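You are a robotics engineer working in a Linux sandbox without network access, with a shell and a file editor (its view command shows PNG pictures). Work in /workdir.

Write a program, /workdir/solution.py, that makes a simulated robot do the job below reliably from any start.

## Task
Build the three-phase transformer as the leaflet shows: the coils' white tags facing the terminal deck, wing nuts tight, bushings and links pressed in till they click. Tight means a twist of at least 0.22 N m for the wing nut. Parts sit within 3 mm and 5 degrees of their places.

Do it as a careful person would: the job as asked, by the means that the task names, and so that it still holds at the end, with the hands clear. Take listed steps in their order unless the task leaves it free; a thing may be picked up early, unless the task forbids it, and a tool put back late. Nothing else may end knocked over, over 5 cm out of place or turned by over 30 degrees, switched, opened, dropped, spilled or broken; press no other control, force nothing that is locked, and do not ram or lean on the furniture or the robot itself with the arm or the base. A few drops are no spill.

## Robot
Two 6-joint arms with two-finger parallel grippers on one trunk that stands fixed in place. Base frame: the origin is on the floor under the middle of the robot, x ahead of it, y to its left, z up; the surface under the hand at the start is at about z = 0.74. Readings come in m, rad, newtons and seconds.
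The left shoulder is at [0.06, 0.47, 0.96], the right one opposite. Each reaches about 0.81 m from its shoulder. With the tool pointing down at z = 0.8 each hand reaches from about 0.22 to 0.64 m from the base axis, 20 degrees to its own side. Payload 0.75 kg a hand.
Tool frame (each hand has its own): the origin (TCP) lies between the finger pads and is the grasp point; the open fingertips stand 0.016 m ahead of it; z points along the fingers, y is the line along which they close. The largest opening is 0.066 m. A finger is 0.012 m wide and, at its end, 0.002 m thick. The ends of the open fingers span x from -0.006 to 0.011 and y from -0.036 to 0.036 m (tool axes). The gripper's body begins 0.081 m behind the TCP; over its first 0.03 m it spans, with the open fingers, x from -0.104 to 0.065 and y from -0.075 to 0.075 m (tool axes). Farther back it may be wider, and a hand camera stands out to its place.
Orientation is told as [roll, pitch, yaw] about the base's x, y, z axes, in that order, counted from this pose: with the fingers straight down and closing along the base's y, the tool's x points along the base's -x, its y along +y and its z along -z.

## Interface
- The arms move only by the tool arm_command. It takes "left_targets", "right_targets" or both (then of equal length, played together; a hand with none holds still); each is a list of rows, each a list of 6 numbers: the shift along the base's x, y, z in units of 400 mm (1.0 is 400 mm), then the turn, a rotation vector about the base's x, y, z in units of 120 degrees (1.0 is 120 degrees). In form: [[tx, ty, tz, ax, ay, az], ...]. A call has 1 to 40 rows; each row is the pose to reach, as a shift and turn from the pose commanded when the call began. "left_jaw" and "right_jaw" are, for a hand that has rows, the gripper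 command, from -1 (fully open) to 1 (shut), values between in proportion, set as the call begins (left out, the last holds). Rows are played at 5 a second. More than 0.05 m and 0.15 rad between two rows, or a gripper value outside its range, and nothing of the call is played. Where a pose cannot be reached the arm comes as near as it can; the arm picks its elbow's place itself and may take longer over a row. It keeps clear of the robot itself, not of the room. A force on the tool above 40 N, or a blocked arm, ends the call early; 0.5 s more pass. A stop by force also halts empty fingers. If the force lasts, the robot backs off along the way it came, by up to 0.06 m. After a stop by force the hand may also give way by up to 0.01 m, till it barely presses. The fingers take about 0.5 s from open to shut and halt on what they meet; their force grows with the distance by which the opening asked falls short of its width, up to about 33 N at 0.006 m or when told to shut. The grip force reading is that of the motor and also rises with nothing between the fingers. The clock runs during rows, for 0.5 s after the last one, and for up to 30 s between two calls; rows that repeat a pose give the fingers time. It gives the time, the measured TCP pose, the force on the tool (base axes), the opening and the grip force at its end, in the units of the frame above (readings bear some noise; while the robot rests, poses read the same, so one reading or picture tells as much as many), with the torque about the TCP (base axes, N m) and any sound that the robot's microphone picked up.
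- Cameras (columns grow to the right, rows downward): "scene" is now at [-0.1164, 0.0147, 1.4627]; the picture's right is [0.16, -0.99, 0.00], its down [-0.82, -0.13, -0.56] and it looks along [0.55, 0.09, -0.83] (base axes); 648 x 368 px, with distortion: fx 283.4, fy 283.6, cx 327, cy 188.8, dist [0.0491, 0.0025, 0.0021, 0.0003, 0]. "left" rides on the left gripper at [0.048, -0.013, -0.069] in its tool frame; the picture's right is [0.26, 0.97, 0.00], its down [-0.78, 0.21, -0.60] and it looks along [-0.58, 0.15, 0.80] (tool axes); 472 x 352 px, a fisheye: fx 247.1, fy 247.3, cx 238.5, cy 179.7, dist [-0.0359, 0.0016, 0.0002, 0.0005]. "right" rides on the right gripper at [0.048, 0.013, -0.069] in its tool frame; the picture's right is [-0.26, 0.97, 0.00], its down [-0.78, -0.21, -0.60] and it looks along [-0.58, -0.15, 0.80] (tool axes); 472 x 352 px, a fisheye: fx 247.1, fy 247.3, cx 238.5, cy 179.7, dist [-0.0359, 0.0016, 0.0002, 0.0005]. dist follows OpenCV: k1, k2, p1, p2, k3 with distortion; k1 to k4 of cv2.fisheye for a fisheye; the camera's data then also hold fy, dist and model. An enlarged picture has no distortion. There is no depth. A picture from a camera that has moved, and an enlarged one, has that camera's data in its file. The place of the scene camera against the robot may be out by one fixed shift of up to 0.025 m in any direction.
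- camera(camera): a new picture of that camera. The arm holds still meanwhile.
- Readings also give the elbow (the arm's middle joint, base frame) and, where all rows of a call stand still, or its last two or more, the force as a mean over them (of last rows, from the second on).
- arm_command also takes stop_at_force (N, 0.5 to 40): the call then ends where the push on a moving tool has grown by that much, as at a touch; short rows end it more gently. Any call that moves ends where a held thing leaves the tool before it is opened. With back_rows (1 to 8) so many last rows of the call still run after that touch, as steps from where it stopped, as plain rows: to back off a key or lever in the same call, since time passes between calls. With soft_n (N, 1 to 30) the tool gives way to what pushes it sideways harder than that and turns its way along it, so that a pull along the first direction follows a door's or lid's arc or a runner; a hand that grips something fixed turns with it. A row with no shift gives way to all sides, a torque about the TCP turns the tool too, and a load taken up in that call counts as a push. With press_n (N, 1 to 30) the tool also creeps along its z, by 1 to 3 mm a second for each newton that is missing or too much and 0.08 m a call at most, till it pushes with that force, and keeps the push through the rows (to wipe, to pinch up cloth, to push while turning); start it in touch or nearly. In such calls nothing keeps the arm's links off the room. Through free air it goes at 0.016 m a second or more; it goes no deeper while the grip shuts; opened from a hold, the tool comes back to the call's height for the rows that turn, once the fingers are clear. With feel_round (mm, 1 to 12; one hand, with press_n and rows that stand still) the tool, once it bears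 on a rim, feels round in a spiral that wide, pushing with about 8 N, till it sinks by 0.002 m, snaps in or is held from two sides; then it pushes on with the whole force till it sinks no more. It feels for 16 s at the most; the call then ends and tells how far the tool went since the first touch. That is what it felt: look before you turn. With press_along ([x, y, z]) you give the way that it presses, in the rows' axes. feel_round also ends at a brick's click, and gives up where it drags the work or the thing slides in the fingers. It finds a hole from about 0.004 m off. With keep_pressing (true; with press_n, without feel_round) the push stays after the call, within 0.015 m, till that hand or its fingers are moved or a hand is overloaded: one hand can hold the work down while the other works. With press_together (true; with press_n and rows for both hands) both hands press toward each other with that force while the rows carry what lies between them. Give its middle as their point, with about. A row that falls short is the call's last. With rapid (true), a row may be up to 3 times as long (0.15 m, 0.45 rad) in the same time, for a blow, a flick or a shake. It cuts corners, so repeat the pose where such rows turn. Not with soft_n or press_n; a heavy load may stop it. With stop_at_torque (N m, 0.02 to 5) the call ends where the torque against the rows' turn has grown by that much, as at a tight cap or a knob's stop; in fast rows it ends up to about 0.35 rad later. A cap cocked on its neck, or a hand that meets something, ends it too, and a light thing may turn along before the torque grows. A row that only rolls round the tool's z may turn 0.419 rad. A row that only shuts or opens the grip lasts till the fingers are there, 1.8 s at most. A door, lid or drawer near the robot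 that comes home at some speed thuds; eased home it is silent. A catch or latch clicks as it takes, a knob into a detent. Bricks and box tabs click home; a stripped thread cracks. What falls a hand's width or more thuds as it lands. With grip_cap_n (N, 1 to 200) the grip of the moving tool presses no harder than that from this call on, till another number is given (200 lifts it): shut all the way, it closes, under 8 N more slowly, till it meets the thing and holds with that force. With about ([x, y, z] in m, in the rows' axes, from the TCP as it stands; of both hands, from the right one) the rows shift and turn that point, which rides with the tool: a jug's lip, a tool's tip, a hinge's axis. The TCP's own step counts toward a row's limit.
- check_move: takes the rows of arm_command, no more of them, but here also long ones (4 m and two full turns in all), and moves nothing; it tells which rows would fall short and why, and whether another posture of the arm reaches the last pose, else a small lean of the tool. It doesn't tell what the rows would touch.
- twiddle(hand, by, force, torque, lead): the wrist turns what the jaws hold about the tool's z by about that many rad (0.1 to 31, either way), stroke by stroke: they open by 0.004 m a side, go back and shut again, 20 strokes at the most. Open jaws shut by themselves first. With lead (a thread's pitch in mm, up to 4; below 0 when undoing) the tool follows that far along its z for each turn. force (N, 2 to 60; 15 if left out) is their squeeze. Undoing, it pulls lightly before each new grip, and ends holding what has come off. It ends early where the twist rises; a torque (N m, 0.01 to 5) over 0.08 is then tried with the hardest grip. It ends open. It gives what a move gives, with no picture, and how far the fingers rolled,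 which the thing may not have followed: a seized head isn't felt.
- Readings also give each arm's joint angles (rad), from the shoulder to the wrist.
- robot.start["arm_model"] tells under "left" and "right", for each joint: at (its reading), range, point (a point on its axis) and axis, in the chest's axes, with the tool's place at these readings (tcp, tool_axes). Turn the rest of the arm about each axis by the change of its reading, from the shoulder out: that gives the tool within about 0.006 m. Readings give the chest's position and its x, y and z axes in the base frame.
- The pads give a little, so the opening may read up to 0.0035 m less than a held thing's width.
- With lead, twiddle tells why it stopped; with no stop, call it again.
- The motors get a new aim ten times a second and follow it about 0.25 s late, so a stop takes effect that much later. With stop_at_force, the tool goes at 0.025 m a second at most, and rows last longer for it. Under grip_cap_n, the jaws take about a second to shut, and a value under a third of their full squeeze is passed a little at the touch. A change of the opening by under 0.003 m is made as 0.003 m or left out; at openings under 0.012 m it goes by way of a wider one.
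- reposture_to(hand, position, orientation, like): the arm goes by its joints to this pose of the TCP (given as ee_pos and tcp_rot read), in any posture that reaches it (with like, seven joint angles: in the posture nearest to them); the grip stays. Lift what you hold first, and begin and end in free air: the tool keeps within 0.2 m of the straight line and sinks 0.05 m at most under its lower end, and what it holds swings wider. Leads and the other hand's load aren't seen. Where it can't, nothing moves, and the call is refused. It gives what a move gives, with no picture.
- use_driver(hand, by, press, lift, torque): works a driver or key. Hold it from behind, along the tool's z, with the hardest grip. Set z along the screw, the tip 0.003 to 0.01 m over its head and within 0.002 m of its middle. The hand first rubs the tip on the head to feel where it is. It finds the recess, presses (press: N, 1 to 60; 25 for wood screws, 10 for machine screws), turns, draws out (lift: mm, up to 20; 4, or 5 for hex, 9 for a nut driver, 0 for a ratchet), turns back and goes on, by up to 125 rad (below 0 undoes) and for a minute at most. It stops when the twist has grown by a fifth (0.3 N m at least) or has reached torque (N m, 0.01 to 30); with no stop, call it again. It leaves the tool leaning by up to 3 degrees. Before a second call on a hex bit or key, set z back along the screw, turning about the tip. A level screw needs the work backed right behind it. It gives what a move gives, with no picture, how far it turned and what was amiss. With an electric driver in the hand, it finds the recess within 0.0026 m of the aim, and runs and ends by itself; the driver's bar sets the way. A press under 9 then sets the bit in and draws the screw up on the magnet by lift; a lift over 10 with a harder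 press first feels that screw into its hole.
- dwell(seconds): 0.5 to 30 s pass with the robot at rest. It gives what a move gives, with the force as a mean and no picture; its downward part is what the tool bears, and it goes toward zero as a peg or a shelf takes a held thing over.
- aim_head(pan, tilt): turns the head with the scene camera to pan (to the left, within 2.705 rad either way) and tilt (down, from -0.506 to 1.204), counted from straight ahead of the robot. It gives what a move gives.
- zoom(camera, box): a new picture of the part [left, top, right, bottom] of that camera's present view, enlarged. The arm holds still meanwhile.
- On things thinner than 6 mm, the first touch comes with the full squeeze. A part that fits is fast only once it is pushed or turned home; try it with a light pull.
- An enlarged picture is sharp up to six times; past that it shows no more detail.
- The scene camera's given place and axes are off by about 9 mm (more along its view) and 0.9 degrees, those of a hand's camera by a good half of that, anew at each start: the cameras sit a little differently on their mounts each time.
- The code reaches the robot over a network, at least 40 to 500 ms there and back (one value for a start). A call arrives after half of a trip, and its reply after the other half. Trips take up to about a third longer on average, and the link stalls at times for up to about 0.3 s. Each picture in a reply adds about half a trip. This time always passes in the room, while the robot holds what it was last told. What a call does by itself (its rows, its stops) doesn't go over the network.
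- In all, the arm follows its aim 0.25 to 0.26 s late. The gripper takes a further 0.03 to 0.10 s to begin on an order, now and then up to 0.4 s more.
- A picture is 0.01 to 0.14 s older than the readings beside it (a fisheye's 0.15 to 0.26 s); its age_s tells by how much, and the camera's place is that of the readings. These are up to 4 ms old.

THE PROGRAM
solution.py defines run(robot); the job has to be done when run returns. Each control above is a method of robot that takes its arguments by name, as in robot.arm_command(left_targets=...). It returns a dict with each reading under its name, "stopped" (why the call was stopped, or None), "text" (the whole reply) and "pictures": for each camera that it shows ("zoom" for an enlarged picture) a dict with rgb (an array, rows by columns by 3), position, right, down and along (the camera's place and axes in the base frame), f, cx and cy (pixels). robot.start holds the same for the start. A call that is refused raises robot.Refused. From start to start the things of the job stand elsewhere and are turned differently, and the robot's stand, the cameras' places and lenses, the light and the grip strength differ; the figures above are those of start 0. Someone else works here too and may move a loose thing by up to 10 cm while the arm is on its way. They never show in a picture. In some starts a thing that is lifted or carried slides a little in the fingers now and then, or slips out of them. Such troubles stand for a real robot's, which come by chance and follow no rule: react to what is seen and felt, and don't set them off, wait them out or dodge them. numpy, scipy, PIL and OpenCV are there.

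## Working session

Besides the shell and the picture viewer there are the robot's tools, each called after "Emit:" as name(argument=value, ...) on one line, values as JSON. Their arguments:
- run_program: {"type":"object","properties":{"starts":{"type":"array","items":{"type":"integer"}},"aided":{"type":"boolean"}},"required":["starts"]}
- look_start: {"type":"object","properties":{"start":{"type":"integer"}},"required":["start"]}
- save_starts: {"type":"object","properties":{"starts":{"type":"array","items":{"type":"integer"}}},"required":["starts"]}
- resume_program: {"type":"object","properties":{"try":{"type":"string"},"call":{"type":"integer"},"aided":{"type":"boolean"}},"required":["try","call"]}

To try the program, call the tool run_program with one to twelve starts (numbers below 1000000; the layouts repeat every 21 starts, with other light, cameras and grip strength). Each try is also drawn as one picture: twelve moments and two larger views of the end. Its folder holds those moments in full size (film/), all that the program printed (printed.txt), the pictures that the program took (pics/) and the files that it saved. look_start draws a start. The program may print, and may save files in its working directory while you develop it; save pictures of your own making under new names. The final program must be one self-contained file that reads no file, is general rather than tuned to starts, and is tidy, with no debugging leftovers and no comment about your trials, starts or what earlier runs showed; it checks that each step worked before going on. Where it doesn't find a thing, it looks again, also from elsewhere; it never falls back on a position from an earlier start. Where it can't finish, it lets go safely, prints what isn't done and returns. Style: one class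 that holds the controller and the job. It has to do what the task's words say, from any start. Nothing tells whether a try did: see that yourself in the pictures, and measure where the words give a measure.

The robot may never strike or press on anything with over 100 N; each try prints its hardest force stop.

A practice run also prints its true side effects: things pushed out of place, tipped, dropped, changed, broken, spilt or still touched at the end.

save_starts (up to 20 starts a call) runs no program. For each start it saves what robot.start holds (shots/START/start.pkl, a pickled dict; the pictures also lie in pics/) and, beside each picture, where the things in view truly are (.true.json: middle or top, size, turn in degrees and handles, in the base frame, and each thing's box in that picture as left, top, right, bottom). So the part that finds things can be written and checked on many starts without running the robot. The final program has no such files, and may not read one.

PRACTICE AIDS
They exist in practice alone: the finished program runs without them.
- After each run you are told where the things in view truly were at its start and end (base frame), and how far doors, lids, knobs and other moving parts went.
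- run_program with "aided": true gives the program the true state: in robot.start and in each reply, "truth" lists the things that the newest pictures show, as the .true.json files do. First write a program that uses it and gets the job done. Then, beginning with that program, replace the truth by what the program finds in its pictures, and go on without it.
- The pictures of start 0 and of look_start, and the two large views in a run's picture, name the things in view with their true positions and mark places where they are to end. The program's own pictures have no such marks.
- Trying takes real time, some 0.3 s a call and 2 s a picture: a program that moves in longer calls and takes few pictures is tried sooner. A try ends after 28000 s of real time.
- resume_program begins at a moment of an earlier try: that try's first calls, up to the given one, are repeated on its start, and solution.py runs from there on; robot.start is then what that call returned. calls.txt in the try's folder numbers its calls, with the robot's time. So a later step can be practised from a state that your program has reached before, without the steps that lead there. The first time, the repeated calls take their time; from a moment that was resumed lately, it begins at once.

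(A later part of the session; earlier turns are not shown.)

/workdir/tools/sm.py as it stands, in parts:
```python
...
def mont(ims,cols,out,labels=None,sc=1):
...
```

```bash
cd /workdir && cat src/control.py
```

```text
class TransformerBuilder:
    """Drives the two arms and builds the transformer."""

    def __init__(self, robot):
        self.robot = robot
        self.lenses = robot.start["pictures"]
        self.gains = {}
        self.scene_fix = pose()
        self.base = None
        self.fixtures = [PLATFORM]
        self.parts = []
        self.sightings = []
        self.random = np.random.default_rng(0)
        self.arms = [SimpleNamespace(hand=hand, offsets=np.zeros(6), held=None, grip=None, mount=None, lens=None)
                     for hand in SIDE]
        self.take_readings(robot.start)
        for arm in self.arms:
            arm.command = arm.motors - droop(arm.hand, arm.motors)[0]
            arm.lean = np.zeros(6)

    # ------------------------------------------------------------ readings

    def call(self, name, **arguments):
        reply = getattr(self.robot, name)(**arguments)
        if "left_ee_pos" in reply:
            self.take_readings(reply)
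        return reply

    def take_readings(self, reply):
        for arm in self.arms:
            hand = arm.hand
            arm.motors = np.delete(reply[hand + "_joint angles"], 2)
            rotation = Rotation.from_euler("xyz", reply[hand + "_tcp_rot"]).as_matrix() @ DOWN
            self.fit_motors(arm, pose(reply[hand + "_ee_pos"], rotation), 0.0006)
            arm.opening = reply[hand + "_width"]
            arm.force, arm.torque = np.array(reply[hand + "_ft_force"]), np.array(reply[hand + "_torque"])

    @staticmethod
    def fit_motors(arm, reported, spread):
        """Refine the joint angles, known to within spread, by a reported tool pose."""
        now, rates = chain(arm.hand, arm.motors)[0], jacobian(arm.hand, arm.motors)
        weighted = rates.T @ belief(0.12, 0.03)
        arm.motors = arm.motors + np.linalg.solve(weighted @ rates + np.eye(6) / spread ** 2,
                                                  weighted @ offset(reported, now, now[:3, 3]))

    @staticmethod
    def joints(arm):
        return arm.motors + arm.offsets

    def tool(self, arm):
        return chain(arm.hand, self.joints(arm))[0]

    # ------------------------------------------------------------ moving

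    def follow(self, arm, path, efforts=None, touching=False, rest=1, **options):
        """Drive the joints through these angles, allowing for droop and friction; efforts are extra joint torques.

        Returns the reason for an early stop, or None, and the robot's words.
        """
        hand, before, commands = arm.hand, self.joints(arm), []
        load = WEIGHTS.get(arm.held.kind, 0.0) if arm.held else 0.0
        first = before
        for i, q in enumerate(path):
            bent, play = droop(hand, q, load)
            arm.lean = np.where(np.abs(q - before) > 3e-4, np.sign(q - before), arm.lean)
            pushed = 0 if efforts is None else efforts[i] / STIFFNESS
            aim, last = q - arm.offsets - bent + arm.lean * play + pushed, commands[-1] if commands else arm.command
            commands += joint_steps(hand, last, aim, 0.048, 0.14)
            before = q
        commands += commands[-1:] * rest
        words = ""
        for i in range(0, len(commands), 40):
            origin = chain(hand, arm.command)[0]
            rows = [offset(chain(hand, c)[0], origin, origin[:3, 3]) / ROW_UNITS for c in commands[i:i + 40]]
            reply = self.call("arm_command", **{hand + "_targets": np.array(rows).tolist()}, **options)
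            arm.command, words = commands[i:i + 40][-1], words + reply["text"]
            if reply["stopped"]:
                arm.command, arm.lean = arm.motors - droop(hand, self.joints(arm), load)[0], np.zeros(6)
                return reply["stopped"], words
        if not touching and efforts is None:
            bent, play = droop(hand, self.joints(arm), load)
            driven = np.abs(self.joints(arm) - first) > 0.003
            arm.command = np.where(driven & (arm.lean != 0), arm.motors - bent + arm.lean * play, arm.command)
        return None, words

    def line(self, arm, goal, stride=0.012, start=None):
        """Joint angles along the straight way to a pose; None where it leaves the arm's reach."""
        start = self.tool(arm) if start is None else start
        span = offset(goal, start, start[:3, 3])
        count = int(max(np.linalg.norm(span[:3]) / stride, np.linalg.norm(span[3:]) / 0.1)) + 1
        path = [comfort(arm.hand, between(start, goal, (i + 1) / count), 0.12)[0] for i in range(count)]
        return None if any(q is None for q in path) else path

    def settle(self, arm, goal, within=0.0005, tries=4):
        """Creep up on a pose; the sticky wrist is left alone unless it is well off. Returns the miss."""
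        for _ in range(tries):
            now, q = self.tool(arm), self.joints(arm)
            miss, rates = offset(goal, now, now[:3, 3]), jacobian(arm.hand, q)
            skewed = np.linalg.norm(miss[3:]) > 0.016
            if not skewed and np.linalg.norm(miss[:3] * [1, 1, 0.5]) < within:
                break
            used = 6 if skewed else 3
            rates = rates[:used, :used]
            step = np.linalg.solve(rates.T @ rates + 1e-4 * np.eye(used), rates.T @ miss[:used])
            if self.follow(arm, [q + np.r_[step, np.zeros(6 - used)]])[0]:
                break
        return (goal - self.tool(arm))[:3, 3]

    def set_jaws(self, arm, opening, **options):
        jaw = float(np.clip(1 - opening / 0.033, -1, 1))
        return self.call("arm_command", **{arm.hand + "_targets": [[0.0] * 6] * 2, arm.hand + "_jaw": jaw}, **options)

    # ------------------------------------------------------------ finding a way

    def things(self, without=None):
        """Every shape that stands in the room, with its pose."""
        held = [arm.held for arm in self.arms]
        parts = [p for p in self.parts if p is not without and not any(p is h for h in held)]
        return self.fixtures + [(BASE, self.base)] + [(SHAPES[p.kind], p.where) for p in parts]

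    def hand_skin(self, arm, opening):
        points, margins = gripper_skin(arm.hand, int(np.ceil(opening / MM / 2)) * 2)
        if arm.held is None:
            return points, margins
        load = apply(arm.grip, SHAPES[arm.held.kind].corners)
        return np.vstack([points, load]), np.r_[margins, np.full(len(load), 0.003)]

    def route(self, arm, goal, room=0.012):
        """Joint angles to a posture, keeping that room from things except near both ends; None if none is found."""
        hand, start, things = arm.hand, self.joints(arm), self.things()
        points, margins = self.hand_skin(arm, arm.opening)

        def room_at(q):
            return clearance(apply(chain(hand, q)[0], points), margins, things, room)

        ends = [(chain(hand, q)[0][:3, 3], room_at(q)) for q in (start, goal)]

        def free(first, last):
            for q in joint_steps(hand, first, last, 0.014, 0.08):
                place = chain(hand, q)[0][:3, 3]
                wanted = min(gap - 0.001 + 0.1 * np.linalg.norm(place - end) for end, gap in ends)
                if room_at(q) < min(wanted, 0.9 * room):
                    return False
            return True

        def raised(q, lift, fold, jitter=0.0):
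            step = np.array([0, -lift - 0.5 * fold, fold, 0, 0, 0]) + jitter * self.random.normal(size=6)
            return np.clip(q + step, np.maximum(LOW + 0.1, [-4, -4, 0.45, -4, 0.2, -4]), HIGH - 0.1)

        ways = [(0, 0, 0), (0.1, 0, 0), (0.2, 0, 0), (0.33, 0, 0), (0.15, 0.3, 0), (0.3, 0.3, 0), (0.45, 0.1, 0)]
        ways += [(self.random.uniform(0.05, 0.5), self.random.uniform(-0.2, 0.5), 0.08) for _ in range(25)]
        exits, entries = [], []
        for way in ways:
            out, into = (raised(q, *way) if way[0] else q for q in (start, goal))
            new_exits = [out] if free(start, out) else []
            new_entries = [into] if free(into, goal) else []
            pairs = list(product(new_exits, entries)) + list(product(exits + new_exits, new_entries))
            exits, entries = exits + new_exits, entries + new_entries
            for out, into in pairs[-6:]:
                if free(out, into):
                    legs = [(start, out), (out, into), (into, goal)]
                    return [q for a, b in legs if a is not b for q in joint_steps(hand, a, b) + [b]]
        return None

    def travel(self, arm, goal, room=0.012):
        """Go to a posture through free air; True on arrival."""
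        path = self.route(arm, goal, room)
        return path is not None and self.follow(arm, path, rest=0)[0] is None

    def park(self, arm):
        goal = solve_arm(arm.hand, pose((0.22, -SIDE[arm.hand] * 0.55, 1.12), DOWN))
        if np.abs(goal - self.joints(arm)).max() < 0.15:
            return True
        if self.base is None:
            return self.follow(arm, joint_steps(arm.hand, self.joints(arm), goal))[0] is None
        return self.travel(arm, goal)

    # ------------------------------------------------------------ looking

    def scene_view(self, points):
        """An enlarged picture of these points from the head."""
        lens = self.lenses["scene"]
        box = frame_box(lens, self.scene_fix @ camera_pose(lens), points)
        picture = self.call("zoom", camera="scene", box=box.tolist())["pictures"]["zoom"]
        if "scene" not in self.gains:
            self.gains["scene"] = table_gains(picture["rgb"])
        return make_view(picture, self.scene_fix @ camera_pose(picture), self.gains["scene"])

    def hand_view(self, arm, points):
        """An enlarged picture of these points from the hand."""
        box = frame_box(self.lenses[arm.hand], self.tool(arm) @ arm.lens, points)
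        picture = self.call("zoom", camera=arm.hand, box=box.tolist())["pictures"]["zoom"]
        self.fit_motors(arm, camera_pose(picture) @ inverse(arm.mount), 0.02)
        return make_view(picture, self.tool(arm) @ arm.lens, self.gains[arm.hand])

    def blockers(self, without=None):
        """What may hide an outline: the parts, the fingers and what they hold."""
        found = [(body, where, 0.001) for body, where in self.things(without)[len(self.fixtures):]]
        for arm in self.arms:
            found.append((fingers_shape(round(arm.opening / MM)), self.tool(arm), 0.001))
            if arm.held and arm.held is not without:
                found.append((SHAPES[arm.held.kind], self.tool(arm) @ arm.grip, 0.002))
        return [entry for entry in found if entry[0] is not without]

    # ------------------------------------------------------------ calibration

    def calibrate_lens(self, arm):
        """Find where the hand's camera truly sits, by the fingers in its picture."""
        self.follow(arm, [self.joints(arm)], rest=0)
        self.set_jaws(arm, 0.04)
        picture = self.call("zoom", camera=arm.hand, box=[118, 70, 358, 290])["pictures"]["zoom"]
        before = chain(arm.hand, arm.motors)[0]
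        self.call("dwell", seconds=0.5)
        arm.mount = inverse(between(before, chain(arm.hand, arm.motors)[0], 0.5)) @ camera_pose(picture)
        self.gains[arm.hand] = table_gains(self.lenses[arm.hand]["rgb"])
        view, fingers = make_view(picture, arm.mount, self.gains[arm.hand]), shape(*finger_pieces(arm.opening))
        found = refine([view], fingers, slide(view, fingers, pose(), 0.012)[0], pose(), belief(5, 0.5), (),
                       (14, 10, 6, 4, 3, 3))
        arm.lens = inverse(found.where) @ arm.mount
        return found.score

    def sight_base(self, arm, radius):
        """Look at the base from the hand and keep the sighting for the calibration."""
        view = self.hand_view(arm, apply(self.base, BASE.corners * 1.15))
        others, where = self.blockers(BASE), self.base
        for reach in (radius, radius / 4):
            where = slide(view, BASE, where, reach, others)[0]
        found = refine([view], BASE, where, where, belief(20, 4), others, (12, 10, 8, 6, 4, 3, 3))
        if found.score > 0.55 and found.support > 120:
            self.sightings.append((arm, arm.motors, inverse(found.where) @ self.tool(arm)))
            self.fit_offsets()
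        return found

    def fit_offsets(self):
        """Fit the joints' zero errors and the base's place to all sightings."""
        guess = self.base

        def placed(x):
            return pose((*(guess[:2, 3] + x[:2]), TABLE), spin(2, x[2] + turn_of(guess)[2]))

        def misses(x):
            offsets, rows = dict(zip(SIDE, x[3:].reshape(2, 6))), []
            for arm, motors, tool_in_base in self.sightings:
                tool = chain(arm.hand, motors + offsets[arm.hand])[0]
                rows.append(offset(placed(x) @ tool_in_base, tool, tool[:3, 3]) / ([0.0006] * 3 + [0.003] * 3))
            return np.r_[np.ravel(rows), x / np.r_[0.03, 0.03, 0.1, np.tile([0.01, 0.02, 0.02, 0.06, 0.06, 0.1], 2)]]

        start = np.r_[np.zeros(3), self.arms[0].offsets, self.arms[1].offsets]
        best = least_squares(misses, start, loss="soft_l1", f_scale=2.0, x_scale=0.01).x
        self.base = placed(best)
        for arm, offsets in zip(self.arms, best[3:].reshape(2, 6)):
            arm.offsets = offsets

    def calibrate_arm(self, arm):
        """Look at the base with the wrist in many postures."""
        side, target = SIDE[arm.hand], apply(self.base, (-0.04, 0, 0.05))
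        points, margins = gripper_skin(arm.hand, 66)
        self.set_jaws(arm, 0.066)
        for heading, tilt, roll in ((0.7, 0.1, 0), (1.4, 0.3, 0.2), (1.3, 0.8, -0.3), (0.7, 0.5, 0.45),
                                    (0.1, 0.8, 0.2), (0.0, 0.2, -0.3), (0.7, 0.45, -0.45)):
            rotation = spin(2, side * heading) @ spin(1, -tilt) @ spin(0, side * roll) @ DOWN
            for distance, back in product((0.22, 0.26, 0.3), (0, 0.04, 0.08, 0.12)):
                eye = target - distance * rotation @ arm.lens[:3, 2] + back * unit(SHOULDER[arm.hand] - target)
                tool = pose(eye - rotation @ arm.lens[:3, 3], rotation)
                q, cost = comfort(arm.hand, tool)
                if cost < 1.5 and clearance(apply(tool, points), margins, self.things(), 0.04) > 0.035:
                    if self.travel(arm, q, 0.035):
                        self.sight_base(arm, 0.012 if self.sighted(arm) > 1 else 0.035)
                    break
        return self.sighted(arm) >= 3

    def sighted(self, arm):
        return sum(entry[0] is arm for entry in self.sightings)
```

```bash
cd /workdir && cat src/vision.py src/models.py
```

```text
# ---------------------------------------------------------------- matching shapes to pictures

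TABLE_COLOUR = np.array([0.72, 0.88, 1.10])
TINTS = {"grey": (0.02, 0.0, 0.12), "steel": (0.02, 0.02, 0.12), "white": (0.03, 0.06, 0.1),
         "brown": (0.36, 0.24, 0.12), "maroon": (0.68, 0.34, 0.15), "blue": (-0.3, -0.6, 0.12),
         "brass": (0.22, 0.58, 0.14), "tan": (0.18, 0.38, 0.1), "copper": (0.5, 0.55, 0.15),
         "yellow": (0.2, 0.72, 0.14), "green": (-0.65, 0.2, 0.16), "red": (0.75, 0.35, 0.15),
         "dark": (0.04, 0.02, 0.14)}
TINT_TABLE = np.array([TINTS[p] for p in PAINTS], np.float32)


def tint(rgb):
    top = rgb.max(-1) + 0.04
    return np.stack([(rgb[..., 0] - rgb[..., 1]) / top, ((rgb[..., 0] + rgb[..., 1]) / 2 - rgb[..., 2]) / top], -1)


def likeness(tints, paint):
    """How well tints fit a paint, from 0 to 1; gloss may wash a paint out by half."""
    wanted, spread = TINT_TABLE[paint, :2], TINT_TABLE[paint, 2]
    share = np.clip((tints * wanted).sum(-1) / ((wanted ** 2).sum(-1) + 1e-6), 0.55, 1.25)
    return np.exp(-0.5 * ((tints - share[..., None] * wanted) ** 2).sum(-1) / spread ** 2)


def camera_pose(picture):
    left, _, right = np.linalg.svd(np.array([picture["right"], picture["down"], picture["along"]]).T)
    return pose(picture["position"], left @ right)


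def frame_box(lens, where, points):
    """The box round these points in the whole picture of a camera with this lens and pose."""
    local = apply(inverse(where), points)
    local[:, 2] = np.maximum(local[:, 2], 0.2 * np.linalg.norm(local, axis=1))
    matrix = np.array([[lens["f"], 0, lens["cx"]], [0, lens["fy"], lens["cy"]], [0, 0, 1]])
    mapping = cv2.fisheye.projectPoints if lens["model"] == "fisheye" else cv2.projectPoints
    pixels = mapping(local[None], np.zeros(3), np.zeros(3), matrix, np.array(lens["dist"], float))[0].reshape(-1, 2)
    size = np.array(lens["rgb"].shape[1::-1])
    return np.r_[np.clip(pixels.min(0), 0, size - 40), np.clip(pixels.max(0), 40, size)]


def table_gains(rgb):
    """Colour gains that give the table its usual colour."""
    pixels = rgb.reshape(-1, 3) + 1.0
    red, green, blue = pixels.T
    table = pixels[(blue > red * 1.1) & (blue < red * 2.1) & (green > red * 1.02) & (green < blue)]
    if len(table) < 500:
        return np.ones(3)
    gains = TABLE_COLOUR / np.median(table / table.mean(1, keepdims=True), 0)
    return gains / gains.mean()


def make_view(picture, where, gains):
    rgb = (picture["rgb"] / 255.0 * gains).astype(np.float32)
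    return SimpleNamespace(rgb=rgb, where=where, f=picture["f"], centre=np.array([picture["cx"], picture["cy"]]) - 0.5,
                           size=np.array(rgb.shape[1::-1]), blurred={})


def smoothed(view, sigma):
    if sigma not in view.blurred:
        view.blurred[sigma] = cv2.GaussianBlur(view.rgb, (0, 0), sigma)
    return view.blurred[sigma]


def project(view, points):
    local = apply(inverse(view.where), points)
    depth = np.maximum(local[..., 2:], 1e-3)
    return local[..., :2] / depth * view.f + view.centre, depth[..., 0]


def sample(image, pixels):
    return cv2.remap(image, np.ascontiguousarray(pixels, np.float32), None, cv2.INTER_LINEAR,
                     borderMode=cv2.BORDER_REPLICATE)


def outline(view, body, where, others=(), most=500):
    """The body's edge points that this view shows, with their normals in the picture, pointing off the paint."""
    rows, eye = body.edges, apply(inverse(where), view.where[:3, 3])
    sight = unit(eye - rows[:, :3])
    first, second = (sight * rows[:, 6:9]).sum(1), (sight * rows[:, 9:12]).sum(1)
    crease = (rows[:, 17] > 0) & (np.minimum(first, second) > 0.08)
    index = np.nonzero(((first > 0) != (second > 0)) | crease)[0]
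    points = apply(where, rows[index, :3])
    pixels, depth = project(view, points)
    inside = (depth > 0.015) & (pixels > 3).all(1) & (pixels < view.size - 4).all(1)
    index, points = index[inside], points[inside]
    for blocker, place, grow in [(body, where, -0.0002)] + list(others):
        free = ~hidden(view.where[:3, 3], points, blocker, place, grow)
        index, points = index[free], points[free]
    if len(index) > most:
        index = index[np.linspace(0, len(index) - 1, most).astype(int)]
    rows, crease, front = rows[index], crease[index], first[index] > 0
    pixels, _ = project(view, apply(where, rows[:, :3]))
    along = unit(project(view, apply(where, rows[:, :3] + 1e-4 * rows[:, 3:6]))[0] - pixels)
    normals = np.column_stack([along[:, 1], -along[:, 0]])
    away = np.where(crease[:, None], -rows[:, 12:15], rows[:, 6:9] + rows[:, 9:12])
    normals *= np.sign(((project(view, apply(where, rows[:, :3] + 1e-4 * away))[0] - pixels) * normals).sum(1))[:, None]
    return SimpleNamespace(index=index, points=rows[:, :3], pixels=pixels, normals=normals, crease=crease,
                           paint=np.where(front, rows[:, 15], rows[:, 16]).astype(int))


def edge_strength(inner, outer, paint, crease):
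    contrast = np.linalg.norm(inner - outer, axis=-1) / (inner.max(-1) + outer.max(-1) + 0.15)
    own = likeness(tint(inner), paint)
    other = np.where(crease, 1, 1 - 0.6 * likeness(tint(outer), paint))
    return contrast / (contrast + 0.12) * (0.1 + 0.9 * own) * other


def find_edges(view, seen, reach):
    """For each outline point: how far along its normal the best edge lies, and how clear that is."""
    steps = np.arange(-reach - 3, reach + 4)
    along = np.column_stack([-seen.normals[:, 1], seen.normals[:, 0]])
    line = seen.pixels[:, None] + steps[:, None] * seen.normals[:, None]
    colours = sum(sample(smoothed(view, 0.7), line + k * along[:, None]) for k in (-1.0, 0.0, 1.0)) / 3
    slope = np.linalg.norm(colours[:, 2:] - colours[:, :-2], axis=2)[:, 1:-1]
    before, here, after = slope[:, :-2], slope[:, 1:-1], slope[:, 2:]
    strength = edge_strength(colours[:, 1:-5], colours[:, 5:-1], seen.paint[:, None], seen.crease[:, None])
    strength = strength * ((here >= before) & (here > after))
    shift = steps[3:-3] + 0.5 * (before - after) / np.minimum(before - 2 * here + after, -1e-6)
    best = np.argmax(strength * np.exp(-0.5 * (steps[3:-3] / (0.6 * reach)) ** 2), axis=1)
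    row = np.arange(len(best))
    return np.where(strength[row, best] > 0, shift[row, best], reach), strength[row, best]


def nudged(where, step, pivot):
    """The pose shifted by step[:3] and turned by step[3:] about the pivot."""
    rotation = turn(step[3:])
    return pose(pivot + step[:3] + rotation @ (where[:3, 3] - pivot), rotation @ where[:3, :3])


def offset(where, origin, pivot):
    """The step that nudges origin to where."""
    return np.r_[apply(where @ inverse(origin), pivot) - pivot, turn_of(where[:3, :3] @ origin[:3, :3].T)]


def belief(shift, angle, axes=np.eye(3)):
    """Information matrix of a pose known to so many mm and degrees along and about these axes."""
    weights = np.r_[np.broadcast_to(np.multiply(shift, MM), 3), np.broadcast_to(np.radians(angle), 3)] ** -2.0
    both = np.kron(np.eye(2), axes)
    return both @ np.diag(weights) @ both.T


def refine(views, body, start, expected, prior, others=(), reaches=(8, 6, 4, 3, 3)):
    """Fit the body's pose to the edges in the views; prior tells how firmly the expected pose is held."""
    where, pivot = start, apply(expected, body.middle)
    result = SimpleNamespace(where=start, score=0.0, count=0, support=0.0, information=prior)
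    for reach in reaches:
        slopes, misses, strengths = [], [], []
        for view in views:
            seen = outline(view, body, where, others)
            if len(seen.index) == 0:
                continue
            miss, strength = find_edges(view, seen, reach)
            points = apply(where, seen.points)
            depth = project(view, points)[1]
            across = np.column_stack([seen.normals * view.f, -(seen.normals * (seen.pixels - view.centre)).sum(1)])
            push = across @ view.where[:3, :3].T / depth[:, None]
            slopes.append(np.column_stack([push, np.cross(points - pivot, push)]))
            misses.append(miss)
            strengths.append(strength)
        if sum(map(len, misses)) < 8:
            return result
        slope, miss, strength = np.vstack(slopes), np.concatenate(misses), np.concatenate(strengths)
        strayed, step = offset(where, expected, pivot), np.zeros(6)
        for scale in (0.7 * reach, 0.4 * reach, 0.25 * reach):
            weight = np.minimum(strength / 0.4, 1) ** 2 / (1 + ((miss - slope @ step) / scale) ** 2) ** 2 * 0.5
            information = slope.T @ (slope * weight[:, None]) + prior
            step = np.linalg.solve(information, slope.T @ (weight * miss) - prior @ strayed)
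        where = nudged(where, step, pivot)
        agree = np.minimum(strength / 0.4, 1) * np.exp(-0.5 * ((miss - slope @ step) / 1.2) ** 2)
        result = SimpleNamespace(where=where, score=agree.mean(), count=len(agree), support=agree.sum(),
                                 information=information)
    return result


def slide(view, body, where, radius, others=(), cells=7):
    """Shift the body across the line of sight, by up to radius, to where its outline fits best."""
    seen = outline(view, body, where, others, most=150)
    if len(seen.index) < 8:
        return where, 0.0
    depth = np.median(project(view, apply(where, seen.points))[1])
    cell = max(1.0, round(radius * view.f / depth / cells))
    grid = np.array(list(product(np.arange(-cells, cells + 1) * cell, repeat=2)))
    image = smoothed(view, min(0.5 * cell + 0.3, 3.3))
    spots, side = seen.pixels[:, None] + grid, (0.6 * cell + 1) * seen.normals[:, None]
    strength = edge_strength(sample(image, spots - side), sample(image, spots + side), seen.paint[:, None],
                             seen.crease[:, None]).mean(0)
    best = np.argmax(strength * (1 - 0.05 * (grid ** 2).sum(1) / (cells * cell) ** 2))
    return pose(view.where[:3, :2] @ grid[best] * depth / view.f) @ where, strength[best]
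# ---------------------------------------------------------------- the kit and the gripper

TABLE = 0.74
PITCH = 68.0
LIMB_FOOT, LIMB_TOP, STUD_TOP = 32.0, 110.0, 140.5
DECK, PIN_X, PIN_TOP, SOCKET_X, SOCKET_TOP = 20.0, -64.2, 33.2, -98.2, 29.5


def base_shape():
    pieces = [box((-119, 35), (-119, 119), (0, 10.4), "grey", seen=False),
              box((-114.8, -44.4), (-97.5, 97.5), (10.4, DECK), "brown", step=4),
              box((-12.7, 12.7), (-82, 82), (10, LIMB_FOOT - 1), "grey", seen=False)]
    for s in (-1, 1):
        pieces += [box(sorted((s * 12.5, s * 21.4)), (-97.7, 97.7), (10.4, LIMB_FOOT), "maroon", step=4),
                   rod(3, (LIMB_TOP, STUD_TOP), "steel", (0, s * PITCH), 0.8, 2)]
        pieces += [rod(10.85, (DECK, SOCKET_TOP), "blue", (SOCKET_X, s * y), 1.5, 2.5) for y in (22, 46.1)]
    for y, paint in ((PITCH, "yellow"), (0, "green"), (-PITCH, "red")):
        pieces += [rod(12.75, (LIMB_FOOT - 1, LIMB_TOP), "grey", (0, y), 1.5),
                   rod(2.5, (DECK, PIN_TOP), "brass", (PIN_X, y), 1.2, 2),
                   box((-104.9, -90.8), (y - 8, y + 8), (DECK, DECK + 0.3), paint, step=2.5)]
    return shape(*pieces)


def tube(bore, radius, height, paint, lead, bands=()):
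    wall = [(radius - 0.7, 0), (radius, 0.7), (radius, height - 0.7), (radius - 0.7, height)]
    stripes = [(radius, z, p) for low, high in bands for z, p in ((low, "copper"), (high, paint))]
    mouth = [(bore, lead), (bore + lead, 0)]
    before, after = mouth + wall[:2], wall[2:] + [(bore + lead, height), (bore, height - lead)] + mouth
    return lathe([(r, z, paint) for r, z in before] + stripes + [(r, z, paint) for r, z in after],
                 solids=[(bore, wall)], step=2.5)


def outer_coil(paint):
    return shape(tube(20.5, 29, 56, paint, 2, [(4, 13.8), (42.2, 52)]),
                 box((22.4, 30.1), (-7.1, 7.1), (11.8, 56.4), "white", step=1.2))


def nut_shape():
    boss = [(7.2, 0), (8, 0.8), (8, 11.4), (7.2, 12.2)]
    wing = [(5, 1.6), (14, 5), (18, 11), (18, 19), (15, 22), (10, 21), (5, 9.9)]
    return shape(lathe([(r, z, "brass") for r, z in [(0, 0)] + boss + [(0, 12.2)]], solids=[(0, boss)], step=1.2),
                 *[hull([(s * x, y, z) for x, z in wing for y in (-2, 2)], "brass", step=1.2) for s in (-1, 1)])


def bushing_shape():
    foot = [(10.7, 0), (11.7, 1), (11.7, 13), (10.7, 14)]
    sheds = [[(8, z - 2), (12.8, z - 0.3), (12.8, z + 0.3), (8, z + 3)] for z in (16, 25.7, 35.6)]
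    profile = [(r, z, "brass") for r, z in [(0, 0)] + foot[:3]]
    profile += [(r, z, "white") for r, z in foot[3:] + sum(sheds, [])[1:] + [(8, 42.8)]]
    profile += [(r, z, "brass") for r, z in [(5.9, 42.8), (5.9, 46.9), (2.9, 46.9), (2.9, 53), (0, 53)]]
    stretches = [foot, [(8, 14), (8, 42.8)], [(5.9, 42.8), (5.9, 46.9)], [(2.9, 46.9), (2.9, 53)]] + sheds
    return shape(lathe(profile, solids=[(0, s) for s in stretches], step=1.5))


def link_shape():
    pin = [(1.1, -8.0), (1.9, -6.4), (1.9, 0)]
    return shape(box((-18, 18), (-7.1, 7.1), (0, 26.2), "blue", 1.0, step=2),
                 *[lathe([(r, z, "brass") for r, z in [(0, -8.3)] + pin], (x, 0), 0.8, [(0, pin)]) for x in (-12, 12)])


def yoke_shape():
    return shape(box((-81, 81), (-12, 12), (0, 21), "grey", sharp=True),
                 *[box((x - 6.5, x + 6.5), (-6.5, 6.5), (20.9, 21.1), "white", step=2) for x in (-PITCH, PITCH)])


def finger_pieces(opening):
    tip = [(-2.5, 0, 16), (7.5, 0, 16), (-2.5, 1.67, 16), (7.5, 1.67, 16)]
    waist = [(-15.2, 3.44, -20), (17.5, 3.44, -20), (-15.2, 18, -20), (14.4, 18, -20)]
    root = [(x, y, z) for x, z in ((-26, -50), (24, -40), (-26, -81), (22, -81)) for y in (7, 31)]
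    pieces = []
    for s in (-1, 1):
        end, rest = (np.array(c) * [1, s, 1] + [0, s * opening / MM / 2, 0] for c in (tip + waist, waist + root))
        pieces += [hull(end, "dark", step=1.5), hull(rest, "dark", seen=False)]
        pieces[-2].edges = pieces[-2].edges[pieces[-2].edges[:, 2] > -0.019]
    return pieces


def palm_pieces(hand):
    side = SIDE[hand]
    blocks = [((-20, 26), (-75, 75), (-111, -81)), ((-22, 26), (-18, 18), (-150, -111)),
              ((-104, -58), (-22, 22), (-128, -84)), ((-60, -20), (-14, 14), (-140, -108)),
              ((26, 50), (side * 8 - 7, side * 8 + 7), (-98, -80)), ((45, 65), (side * 15 - 9, side * 15 + 9), (-90, -70)),
              ((-24, 24), (-30, 30), (-220, -150))]
    return [box(*b, "dark", seen=False) for b in blocks]


@cache
def fingers_shape(millimetres):
    return shape(*finger_pieces(millimetres * MM))


@cache
def gripper_skin(hand, millimetres):
    """Points on the gripper at that opening, and the room that each should keep from other things."""
    pieces = finger_pieces(millimetres * MM)
    groups = [(pieces[::2], 0.003, 0.001), (pieces[1::2], 0.007, 0.003), (palm_pieces(hand), 0.011, 0.005)]
    points = [skin([s for p in group for s in p.solids], spacing) for group, spacing, _ in groups]
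    return np.vstack(points), np.concatenate([np.full(len(p), g[2]) for p, g in zip(points, groups)])


BASE = base_shape()
SHAPES = {"ring": shape(tube(13.55, 28, 11, "tan", 0.9)),
          "inner": shape(tube(13.4, 19.5, 64, "white", 2.3, [(4.5, 59.5)])),
          "yellow": outer_coil("yellow"), "green": outer_coil("green"), "red": outer_coil("red"),
          "yoke": yoke_shape(), "nut": nut_shape(), "bushing": bushing_shape(), "link": link_shape()}
PLATFORM = (shape(box((-300, 170), (-700, 700), (700, 840), "dark", seen=False)), pose())
LEAFLET = shape(box((0, 110), (-190, 190), (0, 275), "white", seen=False))
```

```bash
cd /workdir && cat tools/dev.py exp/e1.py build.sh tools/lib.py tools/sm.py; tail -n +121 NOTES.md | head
```

```text
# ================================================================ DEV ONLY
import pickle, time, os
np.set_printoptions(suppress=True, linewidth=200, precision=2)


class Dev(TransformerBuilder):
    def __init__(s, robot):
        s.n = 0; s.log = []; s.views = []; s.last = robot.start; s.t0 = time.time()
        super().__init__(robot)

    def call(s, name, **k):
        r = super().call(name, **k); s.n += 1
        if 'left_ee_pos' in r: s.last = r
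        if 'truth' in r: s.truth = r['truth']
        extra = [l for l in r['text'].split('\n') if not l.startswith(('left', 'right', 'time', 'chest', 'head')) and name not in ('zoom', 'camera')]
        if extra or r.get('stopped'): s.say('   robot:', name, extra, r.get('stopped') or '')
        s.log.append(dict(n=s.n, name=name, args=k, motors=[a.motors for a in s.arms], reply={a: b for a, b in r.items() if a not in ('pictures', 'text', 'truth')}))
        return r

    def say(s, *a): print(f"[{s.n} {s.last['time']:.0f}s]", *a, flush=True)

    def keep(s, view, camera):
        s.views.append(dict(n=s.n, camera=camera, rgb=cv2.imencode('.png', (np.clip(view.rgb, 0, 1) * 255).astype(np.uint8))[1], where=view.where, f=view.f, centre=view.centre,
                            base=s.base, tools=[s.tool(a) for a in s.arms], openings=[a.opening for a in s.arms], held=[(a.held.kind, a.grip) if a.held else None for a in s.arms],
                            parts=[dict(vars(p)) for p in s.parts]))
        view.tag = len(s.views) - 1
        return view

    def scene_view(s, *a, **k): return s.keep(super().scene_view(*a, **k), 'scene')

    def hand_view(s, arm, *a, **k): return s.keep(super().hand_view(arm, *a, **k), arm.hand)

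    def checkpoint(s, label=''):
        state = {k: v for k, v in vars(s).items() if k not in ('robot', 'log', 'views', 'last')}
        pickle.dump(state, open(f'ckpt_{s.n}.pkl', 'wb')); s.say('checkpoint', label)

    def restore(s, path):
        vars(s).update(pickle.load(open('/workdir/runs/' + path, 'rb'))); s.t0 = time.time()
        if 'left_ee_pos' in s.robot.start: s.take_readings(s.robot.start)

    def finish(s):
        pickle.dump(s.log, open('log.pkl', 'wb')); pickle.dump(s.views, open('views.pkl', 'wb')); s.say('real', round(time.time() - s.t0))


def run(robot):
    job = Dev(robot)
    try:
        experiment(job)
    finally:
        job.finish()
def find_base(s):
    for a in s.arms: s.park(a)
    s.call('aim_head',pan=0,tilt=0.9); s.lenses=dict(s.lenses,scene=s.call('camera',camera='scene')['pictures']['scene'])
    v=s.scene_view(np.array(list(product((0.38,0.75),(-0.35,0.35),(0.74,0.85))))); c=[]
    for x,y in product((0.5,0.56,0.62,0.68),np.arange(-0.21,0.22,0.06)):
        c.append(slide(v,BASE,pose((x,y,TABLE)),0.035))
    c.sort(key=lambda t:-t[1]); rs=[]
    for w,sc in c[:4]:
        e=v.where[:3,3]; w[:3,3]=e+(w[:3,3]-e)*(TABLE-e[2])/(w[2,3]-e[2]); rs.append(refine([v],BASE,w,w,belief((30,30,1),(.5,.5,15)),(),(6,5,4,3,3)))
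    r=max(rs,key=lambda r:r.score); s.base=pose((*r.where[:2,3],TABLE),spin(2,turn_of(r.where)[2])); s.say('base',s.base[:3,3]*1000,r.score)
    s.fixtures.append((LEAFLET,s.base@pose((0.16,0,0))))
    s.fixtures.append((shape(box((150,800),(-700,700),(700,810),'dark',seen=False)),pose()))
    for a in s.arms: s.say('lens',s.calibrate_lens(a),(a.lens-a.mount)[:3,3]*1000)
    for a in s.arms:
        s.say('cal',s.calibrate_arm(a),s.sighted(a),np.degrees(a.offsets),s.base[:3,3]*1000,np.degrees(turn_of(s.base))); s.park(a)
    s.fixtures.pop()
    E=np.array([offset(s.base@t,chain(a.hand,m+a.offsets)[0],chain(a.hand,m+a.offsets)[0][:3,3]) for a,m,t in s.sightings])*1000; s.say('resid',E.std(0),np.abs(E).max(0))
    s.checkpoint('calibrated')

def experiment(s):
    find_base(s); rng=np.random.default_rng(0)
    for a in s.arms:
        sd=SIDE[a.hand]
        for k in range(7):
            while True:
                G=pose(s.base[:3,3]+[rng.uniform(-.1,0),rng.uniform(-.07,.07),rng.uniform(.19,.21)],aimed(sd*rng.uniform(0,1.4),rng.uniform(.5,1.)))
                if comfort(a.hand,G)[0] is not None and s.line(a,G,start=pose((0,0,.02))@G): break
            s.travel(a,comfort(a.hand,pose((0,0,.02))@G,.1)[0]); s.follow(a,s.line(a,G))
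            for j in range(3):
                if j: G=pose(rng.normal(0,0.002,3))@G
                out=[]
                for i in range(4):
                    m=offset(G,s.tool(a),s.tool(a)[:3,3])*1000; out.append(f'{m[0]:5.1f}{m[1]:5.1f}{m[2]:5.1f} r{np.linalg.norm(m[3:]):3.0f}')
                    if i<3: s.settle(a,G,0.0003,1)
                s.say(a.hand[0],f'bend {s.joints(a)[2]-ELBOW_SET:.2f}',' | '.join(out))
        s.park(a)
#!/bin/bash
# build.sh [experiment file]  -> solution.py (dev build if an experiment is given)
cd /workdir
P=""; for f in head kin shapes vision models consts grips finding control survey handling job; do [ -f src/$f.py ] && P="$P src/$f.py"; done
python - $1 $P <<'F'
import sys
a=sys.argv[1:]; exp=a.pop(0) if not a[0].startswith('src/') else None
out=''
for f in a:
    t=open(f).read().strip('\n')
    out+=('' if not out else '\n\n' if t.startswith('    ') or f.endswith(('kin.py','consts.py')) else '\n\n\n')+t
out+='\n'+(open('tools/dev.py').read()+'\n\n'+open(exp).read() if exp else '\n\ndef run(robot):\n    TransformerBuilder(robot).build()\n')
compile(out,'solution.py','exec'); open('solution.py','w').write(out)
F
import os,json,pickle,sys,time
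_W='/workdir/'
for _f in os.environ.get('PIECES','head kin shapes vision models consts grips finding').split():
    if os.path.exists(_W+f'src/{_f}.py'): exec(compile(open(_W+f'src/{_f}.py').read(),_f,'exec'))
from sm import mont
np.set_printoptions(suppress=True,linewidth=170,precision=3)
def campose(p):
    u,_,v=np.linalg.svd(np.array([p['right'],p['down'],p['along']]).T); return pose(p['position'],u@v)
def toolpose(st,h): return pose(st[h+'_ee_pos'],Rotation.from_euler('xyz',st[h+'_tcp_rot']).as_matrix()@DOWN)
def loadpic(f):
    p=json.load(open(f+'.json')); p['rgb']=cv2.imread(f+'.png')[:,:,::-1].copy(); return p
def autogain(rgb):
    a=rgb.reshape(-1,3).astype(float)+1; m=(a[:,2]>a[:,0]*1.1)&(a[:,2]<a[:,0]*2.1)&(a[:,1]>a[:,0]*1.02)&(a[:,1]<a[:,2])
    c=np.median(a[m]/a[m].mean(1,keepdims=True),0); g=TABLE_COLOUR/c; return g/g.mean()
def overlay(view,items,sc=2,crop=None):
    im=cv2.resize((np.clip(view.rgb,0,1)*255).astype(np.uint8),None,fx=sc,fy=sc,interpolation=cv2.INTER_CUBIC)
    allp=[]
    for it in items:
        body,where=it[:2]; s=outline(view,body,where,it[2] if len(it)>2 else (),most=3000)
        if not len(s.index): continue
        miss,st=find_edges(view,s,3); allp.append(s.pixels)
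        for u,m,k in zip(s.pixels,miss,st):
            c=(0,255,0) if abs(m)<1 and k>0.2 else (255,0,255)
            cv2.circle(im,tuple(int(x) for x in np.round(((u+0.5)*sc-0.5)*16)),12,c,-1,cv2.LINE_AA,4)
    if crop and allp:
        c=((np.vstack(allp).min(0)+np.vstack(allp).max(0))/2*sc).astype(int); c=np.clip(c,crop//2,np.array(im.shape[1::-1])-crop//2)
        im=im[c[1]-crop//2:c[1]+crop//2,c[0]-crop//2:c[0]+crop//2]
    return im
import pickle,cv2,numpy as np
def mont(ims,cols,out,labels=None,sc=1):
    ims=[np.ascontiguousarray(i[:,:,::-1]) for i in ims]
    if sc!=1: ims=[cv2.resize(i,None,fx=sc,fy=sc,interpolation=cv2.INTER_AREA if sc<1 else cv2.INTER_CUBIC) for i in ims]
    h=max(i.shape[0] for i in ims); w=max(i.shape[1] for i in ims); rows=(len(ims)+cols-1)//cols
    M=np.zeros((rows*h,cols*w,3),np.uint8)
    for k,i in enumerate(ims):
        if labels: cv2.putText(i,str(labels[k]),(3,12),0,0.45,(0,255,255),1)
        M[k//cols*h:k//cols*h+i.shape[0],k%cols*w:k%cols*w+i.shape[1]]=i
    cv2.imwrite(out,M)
```

View /workdir/start0/pics/000_scene.png

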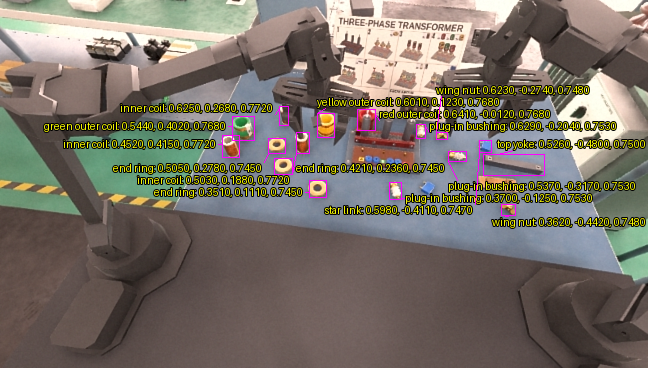

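```bash
cd /workdir/tools && python - <<'E' 2>&1 | cut -c1-200 | head -30
from lib import *
sh=pickle.load(open('../runs/008_start0/shots.pkl','rb'))
print(type(sh),len(sh)); print([ (k,(v.shape if hasattr(v,'shape') else v)) for k,v in sh[1].items()] if isinstance(sh[1],dict) else type(sh[1]))
mont([p['rgb'] for p in sh[1:9]],2,'../v/t0.png')
for p in sh[:9]: print(p['f'],p['cx'],p['cy'],p['rgb'].shape)
E
cat ../shots/0/pics/000_scene.true.json | python -c "
import json,sys
d=json.load(sys.stdin)
for t in (d if isinstance(d,list) else d.get('things',d)): print(str(t)[:230])
" | head -20; ls ../runs/008_start0 | head
```

```text
<class 'list'> 11
[('tag', 'tile'), ('cam', 'scene'), ('box', (4,)), ('pic', {'position': array([-0.108,  0.   ,  1.47 ]), 'right': array([ 0.002, -1.   ,  0.   ]), 'down': array([-0.783, -0.001, -0.622]), 'along': arr
        [109, 105, 107],
        [108, 104, 107],
        ...,
        [104, 113, 129],
        [107, 117, 133],
        [105, 114, 132]],

       [[107, 102, 105],
        [111, 105, 109],
        [110, 104, 109],
        ...,
        [105, 116, 131],
        [109, 118, 135],
        [106, 114, 133]],

       [[107, 103, 106],
        [109, 105, 108],
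        [111, 106, 110],
        ...,
        [103, 115, 130],
        [106, 116, 132],
        [104, 115, 131]],

       ...,

       [[ 85, 115,  91],
        [ 87, 117,  92],
        [ 87, 115,  91],
{'name': 'end ring', 'centre': [0.421, 0.236, 0.745], 'size': [0.056, 0.056, 0.011], 'yaw': 22.0, 'tilt': 0, 'foot_top_z': [0.74, 0.751], 'box': [274, 158, 292, 174]}
{'name': 'inner coil', 'centre': [0.503, 0.188, 0.772], 'size': [0.039, 0.039, 0.064], 'yaw': 63.0, 'tilt': 0, 'foot_top_z': [0.74, 0.804], 'box': [296, 132, 309, 153]}
{'name': 'yellow outer coil', 'centre': [0.601, 0.123, 0.768], 'size': [0.058, 0.058, 0.056], 'yaw': -165.0, 'tilt': 0, 'foot_top_z': [0.74, 0.796], 'box': [317, 113, 334, 137]}
{'name': 'end ring', 'centre': [0.351, 0.111, 0.745], 'size': [0.056, 0.056, 0.011], 'yaw': 70.0, 'tilt': 0, 'foot_top_z': [0.74, 0.751], 'box': [309, 180, 326, 197]}
{'name': 'inner coil', 'centre': [0.625, 0.268, 0.772], 'size': [0.039, 0.039, 0.064], 'yaw': 170.0, 'tilt': 0, 'foot_top_z': [0.74, 0.804], 'box': [279, 106, 288, 125]}
{'name': 'green outer coil', 'centre': [0.544, 0.402, 0.768], 'size': [0.058, 0.058, 0.056], 'yaw': -27.0, 'tilt': 0, 'foot_top_z': [0.74, 0.796], 'box': [232, 116, 254, 140]}
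{'name': 'end ring', 'centre': [0.505, 0.278, 0.745], 'size': [0.056, 0.056, 0.011], 'yaw': -84.0, 'tilt': 0, 'foot_top_z': [0.74, 0.751], 'box': [268, 138, 285, 153]}
{'name': 'inner coil', 'centre': [0.452, 0.415, 0.772], 'size': [0.039, 0.039, 0.064], 'yaw': -179.0, 'tilt': 0, 'foot_top_z': [0.74, 0.804], 'box': [222, 135, 239, 157]}
{'name': 'red outer coil', 'centre': [0.641, -0.012, 0.768], 'size': [0.058, 0.058, 0.056], 'yaw': 44.0, 'tilt': 0, 'foot_top_z': [0.74, 0.796], 'box': [357, 109, 375, 130]}
{'name': 'top yoke', 'centre': [0.526, -0.48, 0.75], 'size': [0.162, 0.024, 0.021], 'yaw': 83.0, 'tilt': 0, 'foot_top_z': [0.74, 0.761], 'box': [483, 154, 544, 175]}
{'name': 'plug-in bushing', 'centre': [0.629, -0.204, 0.753], 'size': [0.026, 0.026, 0.053], 'yaw': -85.0, 'tilt': 90, 'foot_top_z': [0.737, 0.768], 'box': [416, 124, 425, 138]}
{'name': 'plug-in bushing', 'centre': [0.537, -0.317, 0.753], 'size': [0.026, 0.026, 0.053], 'yaw': 82.0, 'tilt': 90, 'foot_top_z': [0.74, 0.766], 'box': [448, 151, 466, 161]}
{'name': 'plug-in bushing', 'centre': [0.37, -0.125, 0.753], 'size': [0.026, 0.026, 0.053], 'yaw': 18.0, 'tilt': 90, 'foot_top_z': [0.74, 0.766], 'box': [389, 182, 401, 199]}
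{'name': 'wing nut', 'centre': [0.623, -0.274, 0.748], 'size': [0.036, 0.016, 0.022], 'yaw': -82.0, 'tilt': 90, 'foot_top_z': [0.74, 0.756], 'box': [436, 132, 447, 139]}
{'name': 'star link', 'centre': [0.598, -0.411, 0.747], 'size': [0.036, 0.014, 0.034], 'yaw': -17.0, 'tilt': 90, 'foot_top_z': [0.74, 0.754], 'box': [479, 140, 491, 152]}
{'name': 'wing nut', 'centre': [0.362, -0.442, 0.748], 'size': [0.036, 0.016, 0.022], 'yaw': -126.0, 'tilt': 90, 'foot_top_z': [0.74, 0.756], 'box': [501, 204, 515, 215]}
calls.txt
film
film.png
pics
printed.txt
shots.pkl
solution.py
```

View /workdir/v/t0.png

```text
The path /workdir/v/t0.png does not exist. Please provide a valid path.
```

```bash
cd /workdir/tools && python - <<'E' 2>&1 | cut -c1-200 | head -30
from lib import *
sh=pickle.load(open('../runs/008_start0/shots.pkl','rb'))
mont([p['pic']['rgb'] for p in sh[1:9]],2,'../v/t0.png')
for p in sh[:9]: print(p['box'] if 'box' in p else None, p['pic']['f'],p['pic']['cx'],p['pic']['cy'],p['pic']['rgb'].shape)
E
```

```text
None 283.4 327.0 188.8 (368, 648, 3)
[ 39.667 160.469 245.693 279.338] 896.7 885.3 89.1 (372, 648, 3)
[179.934 160.907 343.425 276.59 ] 916.7 532.3 90.0 (372, 648, 3)
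[311.069 161.143 474.886 277.135] 914.2 114.3 89.3 (372, 648, 3)
[409.108 160.992 616.07  280.408] 892.4 -237.7 87.2 (372, 648, 3)
[101.682 107.473 258.08  191.807] 1221.8 943.4 353.9 (372, 648, 3)
[210.332 108.492 340.252 191.73 ] 1270.8 553.6 359.0 (372, 648, 3)
[314.438 108.658 444.566 191.982] 1269.6 91.1 357.7 (372, 648, 3)
[396.833 107.79  553.784 192.418] 1219.8 -298.8 351.7 (372, 648, 3)
```

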